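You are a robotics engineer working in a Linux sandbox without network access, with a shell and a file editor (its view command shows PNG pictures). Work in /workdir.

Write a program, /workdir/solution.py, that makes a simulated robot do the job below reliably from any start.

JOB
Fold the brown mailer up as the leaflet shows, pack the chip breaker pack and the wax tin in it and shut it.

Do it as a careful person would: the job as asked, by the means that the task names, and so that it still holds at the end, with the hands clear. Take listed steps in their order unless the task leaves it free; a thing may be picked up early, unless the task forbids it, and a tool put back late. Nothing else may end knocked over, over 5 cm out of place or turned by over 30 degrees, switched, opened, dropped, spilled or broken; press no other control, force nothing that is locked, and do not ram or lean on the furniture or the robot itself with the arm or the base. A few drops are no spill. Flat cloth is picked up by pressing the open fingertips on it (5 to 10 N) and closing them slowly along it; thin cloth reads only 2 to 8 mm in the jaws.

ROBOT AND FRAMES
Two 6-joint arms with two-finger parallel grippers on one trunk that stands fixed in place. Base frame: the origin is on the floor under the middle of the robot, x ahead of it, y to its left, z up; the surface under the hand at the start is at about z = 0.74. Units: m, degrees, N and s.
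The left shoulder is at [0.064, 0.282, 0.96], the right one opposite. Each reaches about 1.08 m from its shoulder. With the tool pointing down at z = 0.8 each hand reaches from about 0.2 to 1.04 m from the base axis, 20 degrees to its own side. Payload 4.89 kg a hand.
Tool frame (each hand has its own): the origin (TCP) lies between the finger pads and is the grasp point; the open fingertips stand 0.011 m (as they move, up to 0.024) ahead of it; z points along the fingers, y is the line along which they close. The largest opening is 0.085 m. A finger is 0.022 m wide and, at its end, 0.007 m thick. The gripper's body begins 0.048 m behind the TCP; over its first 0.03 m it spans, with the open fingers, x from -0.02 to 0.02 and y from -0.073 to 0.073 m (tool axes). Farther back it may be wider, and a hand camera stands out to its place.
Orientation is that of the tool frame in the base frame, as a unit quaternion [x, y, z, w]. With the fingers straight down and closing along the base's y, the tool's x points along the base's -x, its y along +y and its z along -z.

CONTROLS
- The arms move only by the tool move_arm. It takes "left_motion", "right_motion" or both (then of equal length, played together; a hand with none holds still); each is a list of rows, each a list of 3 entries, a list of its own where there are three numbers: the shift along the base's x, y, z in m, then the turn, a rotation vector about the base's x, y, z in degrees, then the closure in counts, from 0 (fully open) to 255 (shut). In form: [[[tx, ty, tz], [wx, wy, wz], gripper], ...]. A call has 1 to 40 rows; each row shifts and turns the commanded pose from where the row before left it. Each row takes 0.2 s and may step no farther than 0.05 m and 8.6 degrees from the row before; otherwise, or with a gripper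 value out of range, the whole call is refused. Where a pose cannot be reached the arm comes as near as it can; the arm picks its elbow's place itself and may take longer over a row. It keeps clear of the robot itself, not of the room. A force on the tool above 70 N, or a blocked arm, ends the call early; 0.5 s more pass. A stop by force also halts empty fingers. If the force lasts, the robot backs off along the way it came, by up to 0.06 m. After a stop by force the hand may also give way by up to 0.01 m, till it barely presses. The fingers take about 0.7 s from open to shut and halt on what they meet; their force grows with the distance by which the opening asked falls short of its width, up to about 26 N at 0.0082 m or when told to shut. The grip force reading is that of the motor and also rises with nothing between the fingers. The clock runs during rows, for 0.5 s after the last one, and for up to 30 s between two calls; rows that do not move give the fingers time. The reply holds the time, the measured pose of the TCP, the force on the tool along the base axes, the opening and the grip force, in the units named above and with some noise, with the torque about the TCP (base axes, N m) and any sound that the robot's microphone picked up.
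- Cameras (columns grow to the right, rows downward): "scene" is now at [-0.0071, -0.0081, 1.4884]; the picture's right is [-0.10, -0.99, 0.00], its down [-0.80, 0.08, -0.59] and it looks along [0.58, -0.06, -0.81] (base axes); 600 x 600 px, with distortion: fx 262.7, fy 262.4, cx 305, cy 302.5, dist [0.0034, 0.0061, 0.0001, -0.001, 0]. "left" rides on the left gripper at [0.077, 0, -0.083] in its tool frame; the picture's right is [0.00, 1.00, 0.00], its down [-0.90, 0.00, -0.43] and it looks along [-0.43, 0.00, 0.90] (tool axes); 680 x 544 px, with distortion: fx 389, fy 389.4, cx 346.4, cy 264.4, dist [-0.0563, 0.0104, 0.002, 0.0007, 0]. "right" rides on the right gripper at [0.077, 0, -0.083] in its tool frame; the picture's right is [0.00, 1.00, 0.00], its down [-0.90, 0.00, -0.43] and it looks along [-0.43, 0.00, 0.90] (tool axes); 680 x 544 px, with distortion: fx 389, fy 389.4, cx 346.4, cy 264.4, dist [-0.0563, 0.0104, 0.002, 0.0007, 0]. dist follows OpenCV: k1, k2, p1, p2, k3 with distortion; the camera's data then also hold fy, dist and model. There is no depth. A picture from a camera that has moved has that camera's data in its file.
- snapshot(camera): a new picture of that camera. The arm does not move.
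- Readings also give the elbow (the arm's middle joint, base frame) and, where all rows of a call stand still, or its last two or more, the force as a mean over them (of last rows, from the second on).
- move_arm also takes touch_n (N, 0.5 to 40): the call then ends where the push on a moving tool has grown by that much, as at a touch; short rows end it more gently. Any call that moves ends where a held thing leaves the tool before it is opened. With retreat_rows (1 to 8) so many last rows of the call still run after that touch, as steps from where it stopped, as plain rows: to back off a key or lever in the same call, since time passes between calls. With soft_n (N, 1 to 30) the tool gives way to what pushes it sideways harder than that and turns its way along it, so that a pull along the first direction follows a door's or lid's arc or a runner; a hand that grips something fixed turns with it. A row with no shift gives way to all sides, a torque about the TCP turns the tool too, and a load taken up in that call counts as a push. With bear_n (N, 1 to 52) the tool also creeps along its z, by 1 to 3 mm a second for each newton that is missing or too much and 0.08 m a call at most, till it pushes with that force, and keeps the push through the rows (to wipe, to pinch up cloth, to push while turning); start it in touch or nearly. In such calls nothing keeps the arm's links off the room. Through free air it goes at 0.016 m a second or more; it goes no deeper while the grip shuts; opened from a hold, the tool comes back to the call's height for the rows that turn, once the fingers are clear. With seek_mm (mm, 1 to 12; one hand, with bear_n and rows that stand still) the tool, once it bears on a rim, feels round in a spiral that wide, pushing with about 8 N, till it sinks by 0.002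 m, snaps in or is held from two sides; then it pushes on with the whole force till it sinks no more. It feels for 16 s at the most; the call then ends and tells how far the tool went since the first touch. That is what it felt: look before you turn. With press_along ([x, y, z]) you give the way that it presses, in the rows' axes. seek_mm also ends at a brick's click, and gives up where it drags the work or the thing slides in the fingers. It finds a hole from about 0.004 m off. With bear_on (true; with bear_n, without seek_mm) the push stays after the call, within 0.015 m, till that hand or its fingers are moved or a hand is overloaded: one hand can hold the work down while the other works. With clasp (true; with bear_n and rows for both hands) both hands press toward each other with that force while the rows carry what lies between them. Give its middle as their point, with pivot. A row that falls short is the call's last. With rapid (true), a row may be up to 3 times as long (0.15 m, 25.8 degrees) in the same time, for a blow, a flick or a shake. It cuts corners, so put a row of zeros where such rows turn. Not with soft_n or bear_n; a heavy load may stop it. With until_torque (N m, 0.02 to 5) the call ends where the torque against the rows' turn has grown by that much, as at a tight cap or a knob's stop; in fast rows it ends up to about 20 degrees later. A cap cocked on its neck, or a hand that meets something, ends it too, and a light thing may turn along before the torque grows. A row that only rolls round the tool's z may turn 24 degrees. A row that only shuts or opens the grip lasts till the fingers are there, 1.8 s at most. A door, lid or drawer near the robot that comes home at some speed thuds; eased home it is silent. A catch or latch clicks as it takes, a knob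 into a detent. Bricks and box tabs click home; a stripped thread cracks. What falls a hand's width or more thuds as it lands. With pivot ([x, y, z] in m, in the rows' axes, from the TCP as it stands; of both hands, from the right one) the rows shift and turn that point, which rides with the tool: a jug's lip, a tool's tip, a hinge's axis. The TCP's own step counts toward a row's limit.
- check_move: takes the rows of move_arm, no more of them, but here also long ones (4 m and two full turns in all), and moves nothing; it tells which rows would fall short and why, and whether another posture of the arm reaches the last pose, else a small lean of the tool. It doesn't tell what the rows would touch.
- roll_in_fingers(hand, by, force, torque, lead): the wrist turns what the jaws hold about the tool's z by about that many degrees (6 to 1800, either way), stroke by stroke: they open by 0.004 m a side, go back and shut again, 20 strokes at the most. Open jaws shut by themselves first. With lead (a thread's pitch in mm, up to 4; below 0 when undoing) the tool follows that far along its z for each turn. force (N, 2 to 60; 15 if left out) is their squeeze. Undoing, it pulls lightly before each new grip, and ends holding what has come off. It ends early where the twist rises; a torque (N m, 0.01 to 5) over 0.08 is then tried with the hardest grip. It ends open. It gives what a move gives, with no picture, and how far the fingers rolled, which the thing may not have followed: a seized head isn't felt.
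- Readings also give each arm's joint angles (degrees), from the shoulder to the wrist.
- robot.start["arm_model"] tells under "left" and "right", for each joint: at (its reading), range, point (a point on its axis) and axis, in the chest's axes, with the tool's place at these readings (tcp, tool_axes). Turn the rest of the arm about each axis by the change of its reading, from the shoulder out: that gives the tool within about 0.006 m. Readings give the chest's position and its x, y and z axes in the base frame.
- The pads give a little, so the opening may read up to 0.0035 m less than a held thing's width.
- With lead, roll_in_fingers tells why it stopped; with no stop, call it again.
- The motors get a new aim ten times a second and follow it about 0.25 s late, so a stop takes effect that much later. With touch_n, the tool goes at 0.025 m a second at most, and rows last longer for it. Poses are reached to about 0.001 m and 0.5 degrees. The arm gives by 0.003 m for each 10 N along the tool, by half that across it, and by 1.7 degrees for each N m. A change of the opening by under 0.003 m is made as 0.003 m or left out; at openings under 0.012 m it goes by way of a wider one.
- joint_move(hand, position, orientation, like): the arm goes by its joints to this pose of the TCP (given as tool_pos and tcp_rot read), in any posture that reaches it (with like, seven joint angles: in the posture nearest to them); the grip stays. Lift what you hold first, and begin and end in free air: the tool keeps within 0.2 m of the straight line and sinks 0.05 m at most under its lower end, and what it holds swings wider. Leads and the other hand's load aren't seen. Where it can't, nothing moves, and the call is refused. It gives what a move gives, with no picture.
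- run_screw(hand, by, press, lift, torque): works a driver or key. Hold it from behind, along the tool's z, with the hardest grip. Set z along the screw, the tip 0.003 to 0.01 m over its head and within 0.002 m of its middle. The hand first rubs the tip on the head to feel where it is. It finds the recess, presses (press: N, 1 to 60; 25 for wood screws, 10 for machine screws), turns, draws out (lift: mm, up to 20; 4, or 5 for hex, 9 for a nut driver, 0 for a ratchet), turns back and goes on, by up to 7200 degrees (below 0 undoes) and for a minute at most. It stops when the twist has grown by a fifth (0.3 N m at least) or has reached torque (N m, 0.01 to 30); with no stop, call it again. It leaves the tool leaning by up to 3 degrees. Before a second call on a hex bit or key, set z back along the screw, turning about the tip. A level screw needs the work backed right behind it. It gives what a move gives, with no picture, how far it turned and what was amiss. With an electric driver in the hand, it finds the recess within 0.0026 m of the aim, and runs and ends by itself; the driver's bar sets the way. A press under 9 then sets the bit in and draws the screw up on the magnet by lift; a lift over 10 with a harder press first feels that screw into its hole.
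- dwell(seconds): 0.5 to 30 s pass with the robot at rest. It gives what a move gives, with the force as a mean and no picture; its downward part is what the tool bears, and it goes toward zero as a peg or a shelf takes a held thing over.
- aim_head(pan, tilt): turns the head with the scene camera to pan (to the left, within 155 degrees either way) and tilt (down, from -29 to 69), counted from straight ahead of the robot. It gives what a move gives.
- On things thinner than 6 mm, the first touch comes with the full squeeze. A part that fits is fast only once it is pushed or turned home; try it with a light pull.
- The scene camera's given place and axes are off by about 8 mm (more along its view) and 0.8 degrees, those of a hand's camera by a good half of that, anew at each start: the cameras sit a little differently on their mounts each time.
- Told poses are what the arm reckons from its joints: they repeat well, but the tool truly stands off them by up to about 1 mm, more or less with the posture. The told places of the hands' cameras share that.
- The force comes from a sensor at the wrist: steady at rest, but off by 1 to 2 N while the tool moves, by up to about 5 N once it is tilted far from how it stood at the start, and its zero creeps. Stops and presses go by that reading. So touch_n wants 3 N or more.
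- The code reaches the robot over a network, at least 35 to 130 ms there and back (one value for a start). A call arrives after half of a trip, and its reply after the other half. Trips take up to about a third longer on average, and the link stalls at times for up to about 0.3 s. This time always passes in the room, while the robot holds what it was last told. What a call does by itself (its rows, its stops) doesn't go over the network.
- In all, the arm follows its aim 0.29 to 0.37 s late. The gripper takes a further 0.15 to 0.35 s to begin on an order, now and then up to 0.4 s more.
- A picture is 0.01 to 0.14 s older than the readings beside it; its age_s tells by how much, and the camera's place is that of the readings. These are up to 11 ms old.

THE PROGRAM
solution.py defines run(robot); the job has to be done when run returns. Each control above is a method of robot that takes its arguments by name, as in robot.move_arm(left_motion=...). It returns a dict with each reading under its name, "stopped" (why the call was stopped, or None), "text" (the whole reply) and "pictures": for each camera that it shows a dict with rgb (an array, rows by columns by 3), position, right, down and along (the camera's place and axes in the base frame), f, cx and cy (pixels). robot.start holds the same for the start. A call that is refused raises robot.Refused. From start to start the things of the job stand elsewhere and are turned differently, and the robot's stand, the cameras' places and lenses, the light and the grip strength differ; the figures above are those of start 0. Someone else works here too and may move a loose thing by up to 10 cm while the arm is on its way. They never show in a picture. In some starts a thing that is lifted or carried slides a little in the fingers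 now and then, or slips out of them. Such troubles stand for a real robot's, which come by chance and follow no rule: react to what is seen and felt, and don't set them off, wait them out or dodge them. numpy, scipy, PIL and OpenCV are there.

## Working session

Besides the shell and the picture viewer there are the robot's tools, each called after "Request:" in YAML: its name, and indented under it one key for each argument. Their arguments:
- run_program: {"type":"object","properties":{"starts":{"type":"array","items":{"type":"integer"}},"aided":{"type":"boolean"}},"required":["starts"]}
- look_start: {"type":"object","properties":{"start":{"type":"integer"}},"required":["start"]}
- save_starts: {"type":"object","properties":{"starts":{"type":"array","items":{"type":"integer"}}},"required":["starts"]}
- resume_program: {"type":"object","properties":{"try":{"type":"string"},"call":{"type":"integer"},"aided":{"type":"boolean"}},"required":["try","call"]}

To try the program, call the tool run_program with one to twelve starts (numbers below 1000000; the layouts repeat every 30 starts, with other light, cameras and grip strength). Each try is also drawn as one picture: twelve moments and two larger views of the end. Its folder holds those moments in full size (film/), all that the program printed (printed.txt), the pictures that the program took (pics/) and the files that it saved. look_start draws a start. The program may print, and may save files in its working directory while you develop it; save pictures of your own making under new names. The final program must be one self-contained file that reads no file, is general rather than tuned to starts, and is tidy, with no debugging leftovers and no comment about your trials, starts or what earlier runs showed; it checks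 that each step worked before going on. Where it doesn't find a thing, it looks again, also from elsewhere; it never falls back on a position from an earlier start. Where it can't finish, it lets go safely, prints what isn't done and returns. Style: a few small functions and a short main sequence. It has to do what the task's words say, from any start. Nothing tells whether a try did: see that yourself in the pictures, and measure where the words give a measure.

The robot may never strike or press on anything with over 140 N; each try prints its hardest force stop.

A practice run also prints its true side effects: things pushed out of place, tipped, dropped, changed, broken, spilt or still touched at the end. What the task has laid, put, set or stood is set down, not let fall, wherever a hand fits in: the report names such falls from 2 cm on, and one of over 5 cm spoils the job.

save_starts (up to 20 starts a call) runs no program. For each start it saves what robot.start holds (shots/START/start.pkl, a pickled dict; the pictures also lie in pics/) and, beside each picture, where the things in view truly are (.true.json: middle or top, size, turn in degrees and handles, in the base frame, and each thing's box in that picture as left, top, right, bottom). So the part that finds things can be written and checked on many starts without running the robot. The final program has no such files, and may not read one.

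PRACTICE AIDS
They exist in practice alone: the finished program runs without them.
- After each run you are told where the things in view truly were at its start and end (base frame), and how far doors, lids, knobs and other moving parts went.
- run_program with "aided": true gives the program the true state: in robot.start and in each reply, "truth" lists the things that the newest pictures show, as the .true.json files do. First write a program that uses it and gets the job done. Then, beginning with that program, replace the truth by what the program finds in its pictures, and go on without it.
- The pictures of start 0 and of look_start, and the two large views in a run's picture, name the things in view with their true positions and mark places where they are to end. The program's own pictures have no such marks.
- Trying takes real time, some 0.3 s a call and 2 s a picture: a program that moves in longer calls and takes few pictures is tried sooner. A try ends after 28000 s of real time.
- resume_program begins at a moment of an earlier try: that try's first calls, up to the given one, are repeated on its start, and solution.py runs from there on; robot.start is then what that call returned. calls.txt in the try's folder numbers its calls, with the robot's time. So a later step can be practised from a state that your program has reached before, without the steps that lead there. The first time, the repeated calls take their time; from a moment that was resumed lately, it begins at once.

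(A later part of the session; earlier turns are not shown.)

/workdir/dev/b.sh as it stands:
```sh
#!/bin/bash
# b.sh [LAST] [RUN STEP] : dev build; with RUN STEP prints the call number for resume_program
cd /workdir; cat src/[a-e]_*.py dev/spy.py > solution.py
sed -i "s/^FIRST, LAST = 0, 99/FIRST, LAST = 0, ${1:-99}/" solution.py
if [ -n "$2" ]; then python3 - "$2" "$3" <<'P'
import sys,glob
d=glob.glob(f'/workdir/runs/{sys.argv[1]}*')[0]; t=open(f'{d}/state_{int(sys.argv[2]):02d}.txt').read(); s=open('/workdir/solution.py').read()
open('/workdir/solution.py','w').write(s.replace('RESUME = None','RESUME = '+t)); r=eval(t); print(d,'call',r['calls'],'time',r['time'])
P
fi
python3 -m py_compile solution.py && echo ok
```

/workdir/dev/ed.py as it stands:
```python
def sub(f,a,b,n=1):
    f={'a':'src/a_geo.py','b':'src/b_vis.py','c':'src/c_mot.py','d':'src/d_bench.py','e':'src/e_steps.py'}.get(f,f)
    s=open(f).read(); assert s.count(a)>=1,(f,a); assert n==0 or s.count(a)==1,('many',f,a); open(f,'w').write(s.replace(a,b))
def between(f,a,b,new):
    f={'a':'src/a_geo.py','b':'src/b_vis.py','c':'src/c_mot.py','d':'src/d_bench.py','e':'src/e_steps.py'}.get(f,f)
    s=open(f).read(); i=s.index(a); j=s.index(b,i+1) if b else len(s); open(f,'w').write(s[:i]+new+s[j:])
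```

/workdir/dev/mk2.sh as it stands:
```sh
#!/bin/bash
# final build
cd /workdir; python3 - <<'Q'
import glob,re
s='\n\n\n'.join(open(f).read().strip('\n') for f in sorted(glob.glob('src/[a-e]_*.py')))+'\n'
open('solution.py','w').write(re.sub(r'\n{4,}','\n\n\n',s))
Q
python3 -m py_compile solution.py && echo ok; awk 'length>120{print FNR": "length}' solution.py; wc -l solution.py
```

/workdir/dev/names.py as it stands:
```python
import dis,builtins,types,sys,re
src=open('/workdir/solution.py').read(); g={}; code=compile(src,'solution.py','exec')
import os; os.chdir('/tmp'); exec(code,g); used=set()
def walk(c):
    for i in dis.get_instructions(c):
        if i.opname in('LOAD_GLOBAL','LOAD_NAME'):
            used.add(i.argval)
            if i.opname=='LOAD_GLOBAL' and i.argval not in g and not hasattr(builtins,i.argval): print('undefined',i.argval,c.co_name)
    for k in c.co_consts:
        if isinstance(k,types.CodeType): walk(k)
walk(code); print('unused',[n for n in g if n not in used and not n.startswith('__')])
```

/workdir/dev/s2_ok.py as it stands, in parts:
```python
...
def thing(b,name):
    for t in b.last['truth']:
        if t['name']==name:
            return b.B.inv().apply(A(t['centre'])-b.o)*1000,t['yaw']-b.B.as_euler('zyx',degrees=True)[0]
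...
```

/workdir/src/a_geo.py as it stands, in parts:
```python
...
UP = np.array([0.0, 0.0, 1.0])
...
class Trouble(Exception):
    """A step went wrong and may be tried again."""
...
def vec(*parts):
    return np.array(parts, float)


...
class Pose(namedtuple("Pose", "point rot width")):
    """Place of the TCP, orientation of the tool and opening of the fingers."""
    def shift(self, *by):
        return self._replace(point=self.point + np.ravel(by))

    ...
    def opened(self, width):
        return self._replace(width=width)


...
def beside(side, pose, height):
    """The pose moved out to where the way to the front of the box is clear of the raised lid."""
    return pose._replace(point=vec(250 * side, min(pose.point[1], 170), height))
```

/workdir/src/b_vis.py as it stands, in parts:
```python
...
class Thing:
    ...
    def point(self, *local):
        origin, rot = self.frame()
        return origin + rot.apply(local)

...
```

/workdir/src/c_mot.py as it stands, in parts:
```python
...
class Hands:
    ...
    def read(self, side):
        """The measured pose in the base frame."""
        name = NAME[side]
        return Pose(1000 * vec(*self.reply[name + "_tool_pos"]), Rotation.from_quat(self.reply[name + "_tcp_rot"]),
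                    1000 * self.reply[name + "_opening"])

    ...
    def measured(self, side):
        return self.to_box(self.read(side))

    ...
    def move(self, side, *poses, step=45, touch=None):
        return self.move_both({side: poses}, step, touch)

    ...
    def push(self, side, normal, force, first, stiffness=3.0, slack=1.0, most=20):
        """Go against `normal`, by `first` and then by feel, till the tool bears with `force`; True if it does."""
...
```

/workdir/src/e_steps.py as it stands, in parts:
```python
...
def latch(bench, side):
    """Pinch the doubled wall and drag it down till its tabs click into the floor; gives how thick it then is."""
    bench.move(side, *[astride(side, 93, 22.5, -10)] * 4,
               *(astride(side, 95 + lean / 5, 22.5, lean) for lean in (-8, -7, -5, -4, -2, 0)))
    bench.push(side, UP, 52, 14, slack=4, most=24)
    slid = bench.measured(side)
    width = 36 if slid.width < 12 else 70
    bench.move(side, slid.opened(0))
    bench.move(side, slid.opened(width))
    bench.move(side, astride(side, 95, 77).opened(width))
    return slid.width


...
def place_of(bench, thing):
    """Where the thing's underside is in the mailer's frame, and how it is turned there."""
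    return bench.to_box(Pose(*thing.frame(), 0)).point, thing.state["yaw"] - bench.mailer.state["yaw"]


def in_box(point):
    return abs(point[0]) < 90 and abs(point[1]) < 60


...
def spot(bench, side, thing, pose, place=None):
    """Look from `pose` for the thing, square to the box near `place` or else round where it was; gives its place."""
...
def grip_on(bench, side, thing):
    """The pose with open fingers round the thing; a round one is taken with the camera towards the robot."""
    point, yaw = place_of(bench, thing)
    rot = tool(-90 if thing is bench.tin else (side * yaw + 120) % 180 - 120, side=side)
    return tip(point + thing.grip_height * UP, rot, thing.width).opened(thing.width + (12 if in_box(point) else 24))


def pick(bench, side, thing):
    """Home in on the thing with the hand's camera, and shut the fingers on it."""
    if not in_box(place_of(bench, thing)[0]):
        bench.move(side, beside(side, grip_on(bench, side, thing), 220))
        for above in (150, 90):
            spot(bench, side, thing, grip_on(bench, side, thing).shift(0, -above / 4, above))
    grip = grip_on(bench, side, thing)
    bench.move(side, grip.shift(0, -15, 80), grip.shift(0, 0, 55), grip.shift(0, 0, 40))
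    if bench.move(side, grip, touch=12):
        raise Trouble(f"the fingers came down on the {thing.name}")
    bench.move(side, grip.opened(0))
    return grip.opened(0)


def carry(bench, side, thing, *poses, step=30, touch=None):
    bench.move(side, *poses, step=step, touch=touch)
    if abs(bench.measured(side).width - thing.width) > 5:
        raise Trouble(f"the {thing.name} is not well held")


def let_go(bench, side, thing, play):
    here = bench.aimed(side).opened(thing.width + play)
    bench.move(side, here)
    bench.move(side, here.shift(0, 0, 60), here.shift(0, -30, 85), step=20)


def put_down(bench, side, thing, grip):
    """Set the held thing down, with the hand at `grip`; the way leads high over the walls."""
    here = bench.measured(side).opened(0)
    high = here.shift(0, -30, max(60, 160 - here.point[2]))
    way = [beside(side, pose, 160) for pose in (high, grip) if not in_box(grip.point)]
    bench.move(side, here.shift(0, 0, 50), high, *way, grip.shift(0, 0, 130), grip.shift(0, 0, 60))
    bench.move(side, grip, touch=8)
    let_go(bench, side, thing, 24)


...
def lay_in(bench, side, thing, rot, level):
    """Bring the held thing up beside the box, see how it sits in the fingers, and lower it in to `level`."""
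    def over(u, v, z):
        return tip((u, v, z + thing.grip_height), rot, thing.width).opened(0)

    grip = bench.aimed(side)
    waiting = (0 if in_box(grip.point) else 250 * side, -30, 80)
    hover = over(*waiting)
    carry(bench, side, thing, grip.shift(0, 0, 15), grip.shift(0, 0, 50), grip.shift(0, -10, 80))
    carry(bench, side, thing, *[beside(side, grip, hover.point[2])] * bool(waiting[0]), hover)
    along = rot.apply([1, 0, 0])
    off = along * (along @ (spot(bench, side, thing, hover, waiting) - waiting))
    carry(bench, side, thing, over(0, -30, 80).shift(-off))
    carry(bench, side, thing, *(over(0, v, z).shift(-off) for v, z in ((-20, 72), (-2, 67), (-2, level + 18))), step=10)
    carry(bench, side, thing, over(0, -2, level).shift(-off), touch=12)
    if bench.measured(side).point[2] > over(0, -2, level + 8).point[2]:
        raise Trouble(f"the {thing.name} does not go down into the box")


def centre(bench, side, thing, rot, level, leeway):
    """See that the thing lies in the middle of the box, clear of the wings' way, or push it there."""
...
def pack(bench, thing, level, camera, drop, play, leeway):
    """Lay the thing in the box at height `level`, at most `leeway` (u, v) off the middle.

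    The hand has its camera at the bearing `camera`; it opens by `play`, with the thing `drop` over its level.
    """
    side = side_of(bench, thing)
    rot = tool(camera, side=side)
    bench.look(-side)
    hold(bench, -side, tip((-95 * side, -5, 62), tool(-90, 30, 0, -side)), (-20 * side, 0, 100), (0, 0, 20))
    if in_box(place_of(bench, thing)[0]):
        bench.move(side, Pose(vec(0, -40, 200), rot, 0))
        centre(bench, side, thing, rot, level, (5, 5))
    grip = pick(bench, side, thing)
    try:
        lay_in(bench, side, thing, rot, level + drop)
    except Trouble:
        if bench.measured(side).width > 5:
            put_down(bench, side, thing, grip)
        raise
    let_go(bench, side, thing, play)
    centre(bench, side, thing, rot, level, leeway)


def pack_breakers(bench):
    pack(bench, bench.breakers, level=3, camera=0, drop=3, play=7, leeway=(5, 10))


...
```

View /workdir/runs/050_start21/film.png

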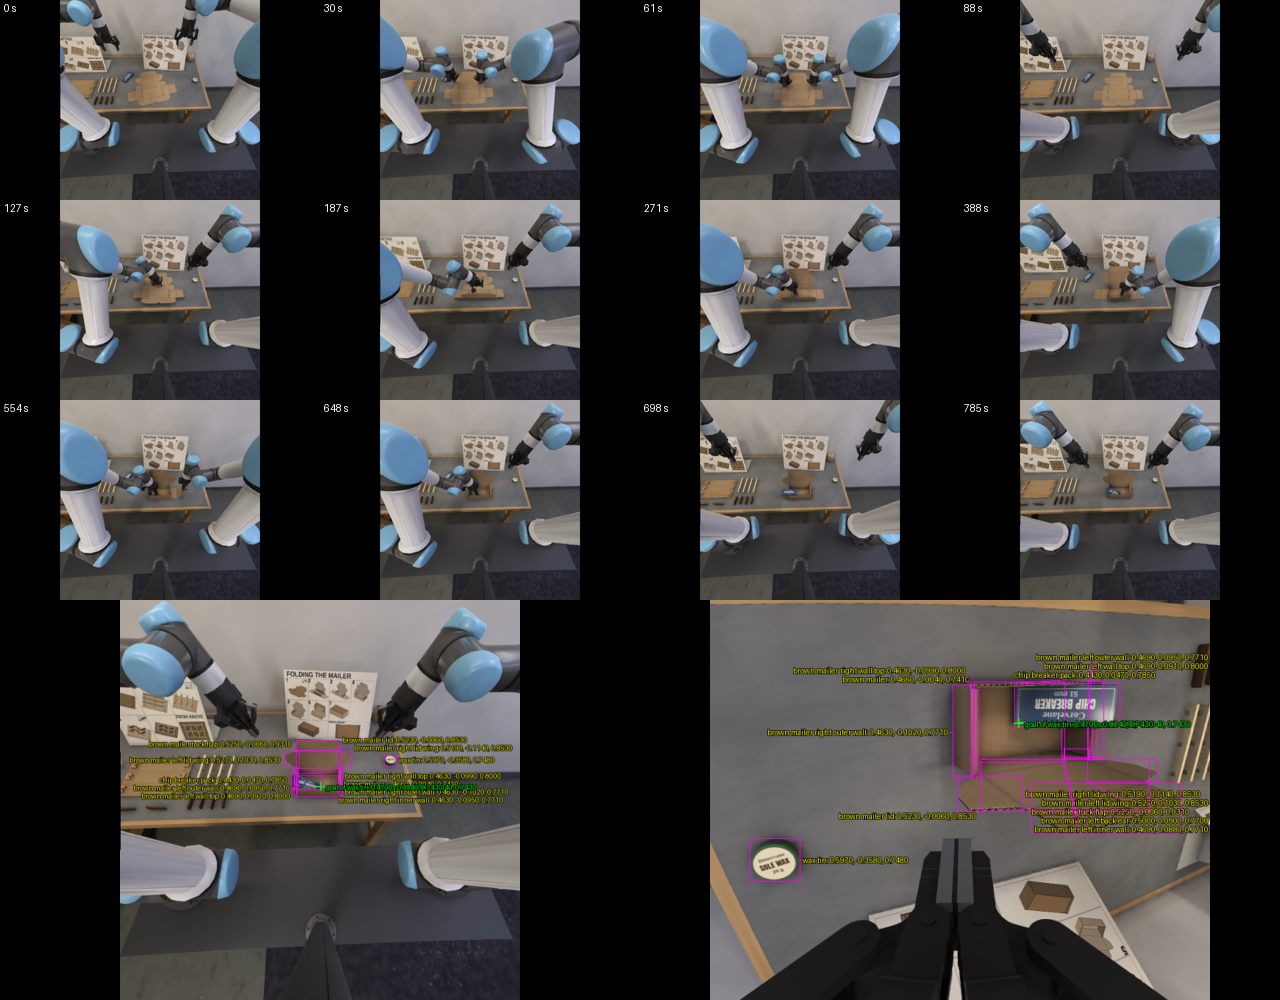

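```bash
cd /workdir
python3 - <<'E'
exec(open('dev/ed.py').read())
sub('e','bench.push(side, UP, 52, 14, slack=4, most=24)','bench.push(side, UP, 61, 14, slack=3, most=25)')
between('e','def pick(bench, side, thing):','def carry(','''def pick(bench, side, thing):
    """Home in on the thing with the hand's camera, and shut the fingers on it."""
    bench.move(side, beside(side, grip_on(bench, side, thing), 220))
    for above in (150, 90):
        spot(bench, side, thing, grip_on(bench, side, thing).shift(0, -above / 4, above))
    grip = grip_on(bench, side, thing)
    bench.move(side, grip.shift(0, -15, 80), grip.shift(0, 0, 55), grip.shift(0, 0, 40))
    if bench.move(side, grip, touch=12):
        raise Trouble(f"the fingers came down on the {thing.name}")
    bench.move(side, grip.opened(0))
    return grip.opened(0)


''')
sub('e','.opened(thing.width + (12 if in_box(point) else 24))','.opened(thing.width + 24)')
sub('e','    way = [beside(side, pose, 160) for pose in (high, grip) if not in_box(grip.point)]\n','    way = [beside(side, pose, 160) for pose in (high, grip)]\n')
sub('e','waiting = (0 if in_box(grip.point) else 250 * side, -30, 80)','waiting = (250 * side, -30, 80)')
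sub('e','*[beside(side, grip, hover.point[2])] * bool(waiting[0]), hover)','beside(side, grip, hover.point[2]), hover)')
between('e','    if in_box(place_of(bench, thing)[0]):\n        bench.move(side, Pose(vec(0, -40, 200)','def pack_breakers','''    if in_box(place_of(bench, thing)[0]):
        bench.move(side, Pose(vec(0, -40, 200), rot, 0))
    else:
        grip = pick(bench, side, thing)
        try:
            lay_in(bench, side, thing, rot, level + drop)
        except Trouble:
            if bench.measured(side).width > 5:
                put_down(bench, side, thing, grip)
            raise
        let_go(bench, side, thing, play)
    centre(bench, side, thing, rot, level, leeway)


''')
E
grep -n "def pick" -A14 src/e_steps.py | head -20; grep -n "^def pack(" -A26 src/e_steps.py; dev/b.sh 14 050_start3 13
```

```text
378:def pick(bench, side, thing):
379-    """Home in on the thing with the hand's camera, and shut the fingers on it."""
380-    bench.move(side, beside(side, grip_on(bench, side, thing), 220))
381-    for above in (150, 90):
382-        spot(bench, side, thing, grip_on(bench, side, thing).shift(0, -above / 4, above))
383-    grip = grip_on(bench, side, thing)
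384-    bench.move(side, grip.shift(0, -15, 80), grip.shift(0, 0, 55), grip.shift(0, 0, 40))
385-    if bench.move(side, grip, touch=12):
386-        raise Trouble(f"the fingers came down on the {thing.name}")
387-    bench.move(side, grip.opened(0))
388-    return grip.opened(0)
389-
390-
391-def carry(bench, side, thing, *poses, step=30, touch=None):
392-    bench.move(side, *poses, step=step, touch=touch)
464:def pack(bench, thing, level, camera, drop, play, leeway):
465-    """Lay the thing in the box at height `level`, at most `leeway` (u, v) off the middle.
466-
467-    The hand has its camera at the bearing `camera`; it opens by `play`, with the thing `drop` over its level.
468-    """
469-    side = side_of(bench, thing)
470-    rot = tool(camera, side=side)
471-    bench.look(-side)
472-    hold(bench, -side, tip((-95 * side, -5, 62), tool(-90, 30, 0, -side)), (-20 * side, 0, 100), (0, 0, 20))
473-    if in_box(place_of(bench, thing)[0]):
474-        bench.move(side, Pose(vec(0, -40, 200), rot, 0))
475-    else:
476-        grip = pick(bench, side, thing)
477-        try:
478-            lay_in(bench, side, thing, rot, level + drop)
479-        except Trouble:
480-            if bench.measured(side).width > 5:
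481-                put_down(bench, side, thing, grip)
482-            raise
483-        let_go(bench, side, thing, play)
484-    centre(bench, side, thing, rot, level, leeway)
485-
486-
487-def pack_breakers(bench):
488-    pack(bench, bench.breakers, level=3, camera=0, drop=3, play=7, leeway=(5, 10))
489-
490-
/workdir/runs/050_start3 call 257 time 608.0
ok
```

```bash
cd /workdir && cat src/b_vis.py
```

```text
# ---------------------------------------------------------------- the things, as hinged convex prisms

def both_halves(outline):
    return outline + [(-u, v) for u, v in reversed(outline)]


def mailer_panels():
    """For each panel of the flat blank: its parent, a point on its crease, the crease's axis, its outlines."""
    panels = {
        "floor": (None, (0, 0), (0, 0), [both_halves([(98.3, -54), (98.3, 54)])]),
        "front wall": ("floor", (0, -54), (-1, 0), [both_halves([(95, -54), (95, -112.5)])]),
        "back wall": ("floor", (0, 54), (1, 0), [both_halves([(95, 54), (95, 113)])]),
        "lid": ("back wall", (0, 113), (1, 0), [both_halves([(87, 113), (87, 217.6)])]),
        "tuck": ("lid", (0, 217.6), (1, 0), [both_halves([(82, 217.6), (82, 255), (77, 265), (67, 270)])]),
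    }
    ear = [(95, 56), (142, 56), (145, 59), (145, 95), (120, 109), (95, 110.5)]
    wing = [(87, 115), (100, 118), (112, 126), (125, 141), (136.5, 158), (136.5, 193), (87, 211)]
    inner = [(164.1, -51), (220.5, -48), (220.5, 48), (164.1, 51)]
    tab = [(218, 18), (223, 18), (223, 38), (218, 38)]
    for side, name in NAME.items():
        for part, parent, crease, outlines in (
                ("front ear", "front wall", 95, [[(u, -v) for u, v in ear]]),
                ("back ear", "back wall", 95, [ear]),
                ("wing", "lid", 87, [wing]),
                ("outer wall", "floor", 98.3, [[(98.3, -54), (157.4, -55), (157.4, 55), (98.3, 54)]]),
                ("wall top", name + " outer wall", 157.4, [[(157.4, -51), (164.1, -51), (164.1, 51), (157.4, 51)]]),
                ("inner wall", name + " wall top", 164.1, [inner, tab, [(u, -v) for u, v in tab]])):
            panels[f"{name} {part}"] = (parent, (crease * side, 0), (0, -side),
                                        [[(u * side, v) for u, v in outline] for outline in outlines])
    return panels


class Thing:
    """A model of a thing. `state` holds its place (x, y, z, yaw) and the angle of each crease."""

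    def __init__(self, name, panels, height, colour):
        self.name, self.height, self.colour = name, height, colour
        self.state = {"x": 500.0, "y": 0.0, "z": TABLE, "yaw": -90.0}
        self.panels, self.prisms = {}, []
        for panel, (parent, point, axis, outlines) in panels.items():
            flat = vec(*[(u, v, z) for outline in outlines for z in (0, height) for u, v in outline])
            self.panels[panel] = (parent, vec(*point, height / 2), np.radians(vec(*axis, 0)), flat)
            for outline in outlines:
                first = self.prisms[-1][-1] + 1 if self.prisms else 0
                self.prisms.append(np.arange(first, first + 2 * len(outline)))
            if parent:
                self.state[panel] = 0.0

    def frame(self):
        return vec(self.state["x"], self.state["y"], self.state["z"]), turn(UP, self.state["yaw"])

    def point(self, *local):
        origin, rot = self.frame()
        return origin + rot.apply(local)

    def corners(self, **changes):
        """All corners in the base frame, with these changes to the state."""
        state = {**self.state, **changes}
        placed = {None: (cv2.Rodrigues(UP * np.radians(state["yaw"]))[0], vec(state["x"], state["y"], state["z"]))}
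        points = []
        for panel, (parent, point, axis, flat) in self.panels.items():
            rot, shift = placed[parent]
            folded = rot @ cv2.Rodrigues(axis * state.get(panel, 0))[0]
            placed[panel] = folded, shift + (rot - folded) @ point
            points.append(flat @ folded.T + placed[panel][1])
        return np.vstack(points)


class Item(Thing):
    """A solid thing that is gripped across its `width`, with the fingertips at `grip_height`.

    `label` is the outline of the pale print on its top, and `pen` the width of that line (-1 if it is filled).
    """

    def __init__(self, name, outline, height, colour, grip_height, label, pen):
        super().__init__(name, {"body": (None, (0, 0), (0, 0), [outline])}, height, colour)
        self.width, self.grip_height = np.ptp(outline, axis=0).min(), grip_height
        half = np.int32(np.max(outline, axis=0))
        fine = np.zeros(8 * half[::-1] + 4, np.float32)
        cv2.drawContours(fine, [np.int32(4 * (label + half) + 2)], 0, 1, 4 * pen)
        self.label = contrast(cv2.resize(fine, None, fx=0.25, fy=0.25, interpolation=cv2.INTER_AREA))


def contrast(image):
    return cv2.GaussianBlur(image, (0, 0), 0.8) - cv2.GaussianBlur(image, (0, 0), 2.5)


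def oblong(u, v):
    return both_halves([(u, -v), (u, v)])


def circle(radius):
    return [(radius * cos(a), radius * sin(a)) for a in range(0, 360, 15)]


def ramp(value, low, high):
    return np.clip((value - low) / (high - low), 0, 1)


def warmth(rgb):
    return (rgb[..., 0] - rgb[..., 2]) / (rgb[..., 0] + rgb[..., 2] + 0.15)


def brown(rgb):
    return ramp(warmth(rgb), 0.04, 0.17)


def solid(share):
    """Fill in the print and the glare within each blob of a colour, unless it takes up most of the picture."""
    blobs = cv2.findContours(np.uint8(share > 0.5), cv2.RETR_EXTERNAL, cv2.CHAIN_APPROX_SIMPLE)[0]
    hulls = [blob[:, 0] for blob in blobs if np.ptp(blob[:, 0, 0]) < 0.6 * share.shape[1]]
    return np.maximum(share, cv2.erode(paint(share.shape, hulls), np.ones((3, 3))))


def navy(rgb):
    plain = cv2.morphologyEx(rgb, cv2.MORPH_OPEN, np.ones((5, 5)))
    return solid(ramp(-warmth(plain), 0.08, 0.18) * ramp(-plain[..., 2], -2.2, -1.8) * ramp(plain[..., 2], 0.3, 0.45))


def green_rimmed(rgb):
    """A green rim and the pale label next to it."""
    rim = ramp((rgb[..., 1] - np.maximum(rgb[..., 0], rgb[..., 2])) / (rgb[..., 1] + 0.3), 0.025, 0.08)
    label = ramp(rgb[..., 1], 1.2, 1.5) * ramp(-warmth(rgb), -0.18, -0.13) * cv2.dilate(rim, np.ones((31, 31)))
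    return solid(np.maximum(rim, label))


# ---------------------------------------------------------------- pictures

class View:
    """A picture, undistorted, with a mask of what the arms leave open."""

    def __init__(self, picture, mount, arms):
        self.mount = mount
        self.place = 1000 * vec(*picture["position"])
        self.axes = vec(picture["right"], picture["down"], picture["along"])
        self.focal, self.centre = vec(picture["f"], picture["fy"]), vec(picture["cx"], picture["cy"])
        lens = vec((self.focal[0], 0, self.centre[0]), (0, self.focal[1], self.centre[1]), (0, 0, 1))
        self.raw = cv2.GaussianBlur(cv2.undistort(np.float32(picture["rgb"]), lens, vec(*picture["dist"])), (0, 0), 0.8)
        self.size = self.raw.shape[:2]
        in_front = [hull for hull in arms if ((hull - self.place) @ self.axes[2]).min() > 3]
        self.open = np.uint8((self.raw.sum(2) > 0) & (paint(self.size, map(self.project, in_front)) == 0))
        self.open = cv2.erode(self.open, np.ones((5, 5)), borderValue=0)
        self.rgb, self.maps = self.raw, {}

    def balance(self, spot):
        """Scale the colours so that the grey of the table round this spot is about (1, 1, 1)."""
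        around = self.from_above(self.raw * self.open[..., None], spot[:2] - 200, (81, 81), 5, TABLE).reshape(-1, 3)
        grey = around[(around.min(1) > 15) & (np.abs(warmth(around)) < 0.12)]
        if len(grey) < 100:
            grey = self.raw[self.open > 0]
        self.rgb, self.maps = self.raw / np.float32(np.median(grey, axis=0)), {}
        return self

    def share(self, thing):
        """For each pixel, how much it has the colour of the thing (0 to 1)."""
        if thing.name not in self.maps:
            self.maps[thing.name] = np.float32(thing.colour(self.rgb))
        return self.maps[thing.name]

    def project(self, points, nudge=0):
        """Pixels of points in the base frame. The mount's error is a shift and a turn in the camera's axes."""
        mount = self.mount + nudge
        seen = (points - self.place) @ self.axes.T @ cv2.Rodrigues(np.radians(mount[3:]))[0] + mount[:3]
        return seen[..., :2] / np.maximum(seen[..., 2:], 3) * self.focal + self.centre

    def from_above(self, image, low, shape, cell, height):
        """The image on a level grid: columns run along x and rows along y, from the corner `low`."""
        rows, columns = np.indices(shape)
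        points = np.dstack([low[0] + cell * columns, low[1] + cell * rows, np.full(shape, height)])
        return sample(image, self.project(points))


def sample(image, pixels):
    return cv2.remap(image, np.float32(pixels), None, cv2.INTER_LINEAR)


def paint(size, point_sets):
    """A mask of the convex hulls of these sets of pixels."""
    mask = np.zeros(size, np.uint8)
    for points in point_sets:
        cv2.fillConvexPoly(mask, cv2.convexHull(np.int32(np.clip(points, -8000, 8000) * 8)), 1, shift=3)
    return mask


def arm_hulls(pose, elbow, shoulder):
    """Convex hulls round the fingers, linkage, body and camera of a hand, and round its arm."""
    end, half = finger_length(pose.width), pose.width / 2
    parts = (((-14, 14, half - 3, half + 16, end + 2), (-14, 14, half - 3, half + 17, end - 45)),
             ((-20, 20, half - 3, half + 28, end - 36), (-20, 20, 0, 76, -46), (-20, 20, 0, 76, -80)),
             ((-58, 42, 0, 76, -75), (-62, 62, 0, 62, -330)),
             ((38, 102, 0, 20, -80), (38, 102, 0, 20, -128)))
    hand = [pose.point + pose.rot.apply([(x, y * sign, cut[4]) for cut in part for x in cut[:2] for y in cut[2:4]])
            for part in parts for sign in NAME]
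    cube = vec(*itertools.product((-1, 1), repeat=3))
    return hand + [shoulder + cube * (110, 170, 90), elbow + cube * 90,
                   pose.point + pose.rot.apply((0, 0, -290) + cube * (150, 150, 90))]


# ---------------------------------------------------------------- finding things in pictures

def search(thing, view, centre, reach, yaws):
    """Put the thing where its outline matches its colour best, within `reach` of `centre`; False if nowhere."""
    cell, level, centre = 4.0, thing.state["z"] + thing.height, centre[:2]
    outlines = []
    for yaw in yaws:
        rays = thing.corners(x=centre[0], y=centre[1], yaw=yaw) - view.place
        outlines.append((view.place[:2] + rays[:, :2] * (level - view.place[2]) / rays[:, 2:] - centre) / cell)
    half = int(np.abs(outlines).max()) + 6
    edge = half + int(reach / cell)
    share = view.from_above(view.share(thing) * view.open, centre - edge * cell, (2 * edge + 1,) * 2, cell, level)
    found = []
    for yaw, outline in zip(yaws, outlines):
        inside = paint((2 * half + 1,) * 2, [outline[prism] + half for prism in thing.prisms])
        rim = cv2.dilate(inside, np.ones((9, 9))) - inside
        match = cv2.matchTemplate(share, np.float32(inside / inside.sum() - rim / rim.sum()), cv2.TM_CCORR)
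        _, best, _, where = cv2.minMaxLoc(match)
        found.append((best, yaw, *(centre + (vec(*where) + half - edge) * cell)))
    best, yaw, x, y = max(found)
    if best > 0.4:
        thing.state.update(x=x, y=y, yaw=yaw)
    return best > 0.4


def match_label(item, view, reach):
    """Put the item where its label fits best, within `reach` and a small turn of its place; False if nowhere."""
    half = np.array(item.label.shape) // 2
    v, u = np.mgrid[-half[0] - reach:half[0] + reach + 1, -half[1] - reach:half[1] + reach + 1]
    grey, found = view.rgb.mean(2), []
    for yaw in item.state["yaw"] + np.linspace(-12, 12, 17):
        top = item.point(0, 0, item.height) + np.dstack([u, v]) @ turn(UP, yaw).as_matrix().T[:2]
        marks = np.tanh(15 * contrast(np.log(sample(grey, view.project(top)) + 0.2)))
        _, best, _, (column, row) = cv2.minMaxLoc(cv2.matchTemplate(marks, item.label, cv2.TM_CCORR))
        found.append((best / np.abs(item.label).sum(), yaw, *top[row + half[0], column + half[1], :2]))
    best, yaw, x, y = max(found)
    if best > 0.35:
        item.state.update(x=x, y=y, yaw=yaw)
    return best > 0.35


def overlap(thing, views, **changes):
    """How well the thing's outline covers its colour and nothing else, in pixels."""
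    corners, total = thing.corners(**changes), 0
    for view in views:
        pixels = view.project(corners)
        mask = paint(view.size, [pixels[prism] for prism in thing.prisms]) & view.open
        total += (2 * cv2.mean(view.share(thing), mask)[0] - 1) * cv2.countNonZero(mask)
    return total


def scan(thing, views, ranges):
    """Try all combinations of these crease angles, and keep the best if it beats the present ones clearly."""
    tries = [dict(zip(ranges, angles)) for angles in itertools.product(*ranges.values())]
    scores = [overlap(thing, views, **changes) for changes in tries]
    if max(scores) > overlap(thing, views) + 100:
        thing.state.update(tries[int(np.argmax(scores))])


def outline_points(thing, view, pixels):
    """Points on the visible outline: weights of the corners that give them, and their outward normals."""
    weights, normals, unit = [], [], np.eye(len(pixels))
    for prism in thing.prisms:
        hull = prism[cv2.convexHull(np.float32(pixels[prism]), returnPoints=False)[:, 0]]
        for a, b in zip(hull, np.roll(hull, -1)):
            along = pixels[b] - pixels[a]
            length = np.hypot(*along)
            if 1 < length < 2000:
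                count = int(length / 6) + 1
                part = (np.arange(count)[:, None] + 0.5) / count
                weights.append(unit[a] * (1 - part) + unit[b] * part)
                normals += [vec(along[1], -along[0]) / length] * count
    if not weights:
        return [], []
    weights, normals = np.vstack(weights), np.array(normals)
    outside = (weights @ pixels)[:, None] + normals[:, None] * vec(2, 5)[:, None]
    free = np.float32(view.open & ~paint(view.size, [pixels[prism] for prism in thing.prisms]))
    seen = sample(free, outside).min(1) > 0.5
    return weights[seen], normals[seen]


def edge_offsets(thing, view, points, normals, reach):
    """How far along its normal from each point the thing's colour ends; NaN where no such edge is near."""
    offsets = np.arange(-reach - 4, reach + 5)
    lines = points[:, None] + normals[:, None] * offsets[:, None]
    drop = cv2.filter2D(sample(view.share(thing), lines), -1, vec((1, 2, 2, 0, -2, -2, -1)) / 5)
    drop *= cv2.erode(sample(view.open, lines), np.ones((1, 7)))
    best = (drop - 0.3 * np.abs(offsets) / reach)[:, 4:-4].argmax(1) + 4
    before, top, after = (drop[np.arange(len(best)), best + k] for k in (-1, 0, 1))
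    exact = offsets[best] + np.clip((after - before) / (2 * np.maximum(2 * top - before - after, 1e-3)), -1, 1)
    return np.where(top > 0.4, exact, np.nan)


def fit(thing, views, play, mounts=(), reaches=(24, 16, 10, 6, 4, 3, 3)):
    """Fit the outline to the pictures; gives the share of it that then lies on an edge.

    `play` tells how far each entry of the state is likely to be off. `mounts` lists (mount, play) of the
    cameras whose mounting errors are to be fitted, too.
    """
    spread = np.concatenate([list(play.values())] + [spread for _, spread in mounts])
    moved, agreeing = np.zeros(len(spread)), 0
    for reach in reaches:
        corners = thing.corners()
        varied = [thing.corners(**{key: thing.state[key] + 0.1}) for key in play]
        slopes, errors = [], []
        for view in views:
            pixels = view.project(corners)
            weights, normals = outline_points(thing, view, pixels)
            if not len(weights):
                continue
            changed = [view.project(points) for points in varied]
            changed += [view.project(corners, 0.1 * nudge * (mount is view.mount))
                        for mount, _ in mounts for nudge in np.eye(6)]
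            slopes.append(np.array([(weights @ (other - pixels) * normals).sum(1) for other in changed]).T / 0.1)
            errors.append(edge_offsets(thing, view, weights @ pixels, normals, reach))
        if not errors:
            return 0
        slopes, errors = np.vstack(slopes), np.concatenate(errors)
        agreeing = np.mean(np.abs(errors) < 2)
        slopes, errors = slopes[~np.isnan(errors)], errors[~np.isnan(errors)]
        change = np.zeros(len(spread))
        for _ in range(4):
            trust = 1 / (1 + ((errors - slopes @ change) / (reach / 4)) ** 2) / (reach / 2) ** 2
            change = np.linalg.solve(slopes.T * trust @ slopes + np.diag(spread ** -2.0),
                                     slopes.T * trust @ errors - moved / spread ** 2)
        moved += change
        for key, by in zip(play, change):
            thing.state[key] += by
        for (mount, _), by in zip(mounts, change[len(play):].reshape(-1, 6)):
            mount += by
    return agreeing



# ---------------------------------------------------------------- where to work

class Needs(namedtuple("Needs", "spots wrists handle")):
    """What a stage of the folding asks of the mailer's place.

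    spots: points (u, v), each with the room wanted round it and what it costs to lack that room.
    wrists: for each hand, the points over which its wrist comes nearest to the shoulder or farthest from it.
    handle: where (u, v) and with what lean the right hand presses to slide the mailer; the left one mirrors it.
    """


def spots(half, room, cost):
    return [(u, v, room, cost) for u, v in both_halves(half)]


FRONT_EDGE = [(30, -130), (60, -112), (120, -109), (145, -95), (221, -48), (240, 0)]
BACK_EDGE = [(221, 48), (185, 50), (145, 65), (145, 95), (115, 125), (136, 158), (136, 193), (105, 205), (82, 235)]
TUCK_EDGE = [(77, 265), (25, 270)]
FLAP_EDGE = [(95, -54), (160, -54), (190, -50), (221, -48), (221, 0), (221, 48), (190, 50), (160, 54), (128, 54)]
FOR_END_WALLS = Needs(
    spots=spots(FRONT_EDGE, 12, 1.5) + spots(BACK_EDGE, 18, 8) + spots(TUCK_EDGE, 36, 14) + [(112, 225, 60, 3)],
    wrists={LEFT: [(-287, 16), (-117, 260)], RIGHT: [(138, 35), (2, -96), (117, 260)]},
    handle=(118, 82, 3))
FOR_SIDE_WALLS = Needs(
    spots=spots(FLAP_EDGE, 15, 6) + spots([(245, 0), (136, 70), (90, 130), (0, 140)], 50, 3),
    wrists={side: [(321 * side, 27), (181 * side, -62)] for side in NAME},
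    handle=(146, -4, 8))


def survey(mailer, view):
    """From a view of the flat blank: a function that gives the width of bare table round points (x, y)."""
    cell, low = 4.0, mailer.point(0, 0, 0)[:2] - 560
    top = view.from_above(view.rgb, low, (281, 281), cell, TABLE)
    shade = np.log(cv2.GaussianBlur(top, (0, 0), 0.8) + 0.1)
    slope = np.hypot(cv2.Sobel(shade, -1, 1, 0), cv2.Sobel(shade, -1, 0, 1)).max(2) / 8
    corners = (mailer.corners()[:, :2] - low) / cell
    blank = cv2.dilate(paint(slope.shape, [corners[prism] for prism in mailer.prisms]), np.ones((7, 7)))
    _, areas = cv2.connectedComponents(np.uint8(slope < 0.03) & ~blank, connectivity=4)
    near = vec(*(mailer.point(u, v, 0) for u, v in both_halves([(170, 80), (165, 130), (160, 190), (115, 240)])))
    columns, rows = np.int32((near[:, :2] - low) / cell).T
    table = np.isin(areas, [area for area in areas[rows, columns] if area and (areas == area).sum() > 400])
    free = cv2.morphologyEx(np.uint8(table) | blank, cv2.MORPH_CLOSE, np.ones((3, 3)))
    room = cv2.distanceTransform(free, cv2.DIST_L2, 5) * cell
    return lambda points: sample(room, (points - low) / cell)


def best_move(mailer, room, shoulders, needs, effort):
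    """The shift (x, y) and turn that meet the needs best; nought unless they gain more than `effort`."""
    moves = vec(*itertools.product(range(-120, 121, 10), range(-120, 121, 10), range(-45, 46, 3)))
    x, y, yaw = (mailer.state[key] for key in PLACE)

    def placed(points, part):
        plane = (points[:, 0] + 1j * points[:, 1]) * np.exp(1j * np.radians(yaw + part * moves[:, 2:]))
        return np.dstack([plane.real, plane.imag]) + ((x, y) + part * moves[:, :2])[:, None]

    def lack(points, part, wanted):
        return (1 - ramp(room(placed(points, part)) / wanted, 0, 1)) ** 2

    points = vec(*needs.spots)
    rim = points[(points[:, 1] > 0) & (points[:, 2] < 40)]
    shoved = np.maximum.accumulate([lack(rim, part, 6) for part in np.linspace(0.15, 1, 6)])
    cost = lack(points, 1, points[:, 2]) @ points[:, 3] + 6 * shoved.sum((0, 2))
    for side, wrists in needs.wrists.items():
        reach = np.linalg.norm(placed(vec(*wrists), 1) - shoulders[side][:2], axis=2)
        cost += (np.maximum(0, 370 - reach.min(1)) / 22) ** 3 + (np.maximum(0, reach.max(1) - 865) / 14) ** 2
    cost += (np.maximum(0, x + moves[:, 0] - 560) / 80) ** 2 + (((yaw + moves[:, 2] + 270) % 360 - 180) / 22) ** 2
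    cost += ((moves / (150, 150, 90)) ** 2).sum(1) + effort * moves.any(1)
    return moves[cost.argmin()]
```

Request:
resume_program:
  try: "runs/050_start3"
  call: 257
  aided: true

```text
start 3: the program ran to its end; ended at 714 s after 59 calls; force stops 0; side effects: none; picture: runs/051_start3/film.png
truly, at the start (base frame, m): brown mailer middle [0.436, -0.09, 0.741], turned -101.0 degrees; chip breaker pack middle [0.534, 0.267, 0.748], turned 114.0 degrees; brown mailer inside top [0.439, -0.09, 0.743], turned -101.0 degrees; wax tin middle [0.569, -0.322, 0.748], turned -61.0 degrees; brown mailer left inner wall middle [0.472, 0.1, 0.741], turned to 0.0 degrees (shut 90.0, open 0.0); ball of twine middle [0.855, -0.31, 0.775], turned -90.0 degrees; brown mailer left wall top middle [0.466, 0.068, 0.741], turned to 0.0 degrees (shut 90.0, open 0.0); brown mailer left outer wall middle [0.459, 0.036, 0.741], turned to -0.0 degrees (shut 90.0, open 0.0); brown mailer left back ear middle [0.538, 0.012, 0.741], turned to 0.0 degrees (shut 90.0, open 0.0); brown mailer left lid wing middle [0.619, -0.014, 0.741], turned to 0.0 degrees (shut 90.0, open 0.0); brown mailer right lid wing middle [0.578, -0.227, 0.741], turned to 0.0 degrees (shut 90.0, open 0.0); brown mailer left front ear middle [0.377, 0.042, 0.741], turned to -0.0 degrees (shut 90.0, open 0.0); mailer leaflet middle [0.816, 0.059, 0.873], turned -93.0 degrees; brown mailer tuck flap middle [0.675, -0.135, 0.741], turned to -0.0 degrees (shut 90.0, open 0.0); brown mailer right back ear middle [0.494, -0.222, 0.741], turned to 0.0 degrees (shut 90.0, open 0.0); brown mailer back wall middle [0.518, -0.105, 0.741], turned to -0.0 degrees (shut 90.0, open 0.0)
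truly, at the end (base frame, m): brown mailer middle [0.449, -0.084, 0.741], turned -87.0 degrees; chip breaker pack middle [0.446, -0.086, 0.751], turned 93.0 degrees; brown mailer inside top [0.453, -0.084, 0.743], turned -87.0 degrees; wax tin middle [0.569, -0.322, 0.748], turned -61.0 degrees; brown mailer right lid wing middle [0.511, -0.19, 0.853], turned to -1.2 degrees (shut 90.0, open 0.0); brown mailer left lid wing middle [0.5, 0.027, 0.853], turned to 0.2 degrees (shut 90.0, open 0.0); brown mailer tuck flap middle [0.508, -0.082, 0.931], turned to 0.9 degrees (shut 90.0, open 0.0); brown mailer left wall top middle [0.444, 0.011, 0.801], turned to 88.9 degrees (shut 90.0, open 0.0); brown mailer right wall top middle [0.453, -0.18, 0.8], turned to 93.5 degrees (shut 90.0, open 0.0); brown mailer lid middle [0.505, -0.082, 0.853], turned to -1.4 degrees (shut 90.0, open 0.0); brown mailer left outer wall middle [0.444, 0.014, 0.771], turned to 89.5 degrees (shut 90.0, open 0.0); brown mailer right outer wall middle [0.453, -0.183, 0.771], turned to 89.5 degrees (shut 90.0, open 0.0); brown mailer left inner wall middle [0.445, 0.007, 0.772], turned to 90.4 degrees (shut 90.0, open 0.0); brown mailer left back ear middle [0.475, 0.012, 0.77], turned to 89.5 degrees (shut 90.0, open 0.0); brown mailer right inner wall middle [0.453, -0.176, 0.771], turned to 85.8 degrees (shut 90.0, open 0.0); brown mailer left front ear middle [0.414, 0.009, 0.77], turned to 89.5 degrees (shut 90.0, open 0.0)
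truly, parts that move: brown mailer left inner wall turns from 90 (shut) to 0 (open) degrees: 0 at the start, 0 to 119.9 on the way, 90.4 at the end; brown mailer left wall top turns from 90 (shut) to 0 (open) degrees: 0 at the start, 0 to 95.8 on the way, 88.9 at the end; brown mailer left outer wall turns from 90 (shut) to 0 (open) degrees: -0 at the start, -0.2 to 90.5 on the way, 89.5 at the end; brown mailer left back ear turns from 90 (shut) to 0 (open) degrees: 0 at the start, -1.2 to 157.8 on the way, 89.5 at the end; brown mailer left lid wing turns from 90 (shut) to 0 (open) degrees: 0 at the start, 0 to 0.3 on the way, 0.2 at the end; brown mailer right lid wing turns from 90 (shut) to 0 (open) degrees: 0 at the start, -1.4 to 4.1 on the way, -1.2 at the end; brown mailer left front ear turns from 90 (shut) to 0 (open) degrees: -0 at the start, -0.1 to 156.8 on the way, 89.5 at the end; brown mailer tuck flap turns from 90 (shut) to 0 (open) degrees: -0 at the start, -0.3 to 2.2 on the way, 0.9 at the end
The mailer is folded, packed and shut.
```

```bash
cd /workdir && awk '/^== 13 /{p=1} /^== 14 /{p=0} p' runs/051_start3/vlog.txt | grep "latch" | sed -E 's/ +/ /g; s/\[ /[/g; s/lock_side:[0-9]+>//' | cut -c1-200; dev/mk2.sh; python3 dev/names.py; cp solution.py dev/final_v1.py
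```

```text
#272 latch:1008 r [95.4 0.3 23.2] F[1.5 1.5 4.4] w9.2 l [-11.5 -7.5 6.6] F[-5.3 -1.4 26.4] w0.0 Rfroear=90 Rinnwal=120 Rwaltop=60
#273 latch:1010>push:597 r [95.2 0.3 20.8] F[3.1 -5.6 37.1] w9.2 l [-11.4 -7.4 6.6] F[-4.2 -0. 24.8] w0.0 Rinnwal=100 Rwaltop=80 heard: click, click
 #273 heard: click, click latch:1010>push:597
#274 latch:1010>push:597 r [95.3 1.4 15.2] F[4. -5.8 42.3] w9.2 l [-11.4 -7.4 6.6] F[-4. 0.4 25.1] w0.0 Rinnwal=98 Rwaltop=83
#275 latch:1013 r [95.4 1.5 14.7] F[0.9 1.6 2.7] w9.2 l [-11.4 -7.4 6.6] F[-5.1 -1.5 25.7] w0.0 
#276 latch:1014 r [95.3 1.2 15.1] F[0.3 -0. -0.6] w36.3 l [-11.4 -7.4 6.6] F[-5.2 -1.4 25.8] w0.0 
#277 latch:1015 r [94.8 -0. 77.3] F[0.4 -0.3 -0.1] w36.3 l [-11.4 -7.4 6.6] F[-4.9 -0.3 24.9] w0.0 
ok
1314 solution.py
unused ['run']
```

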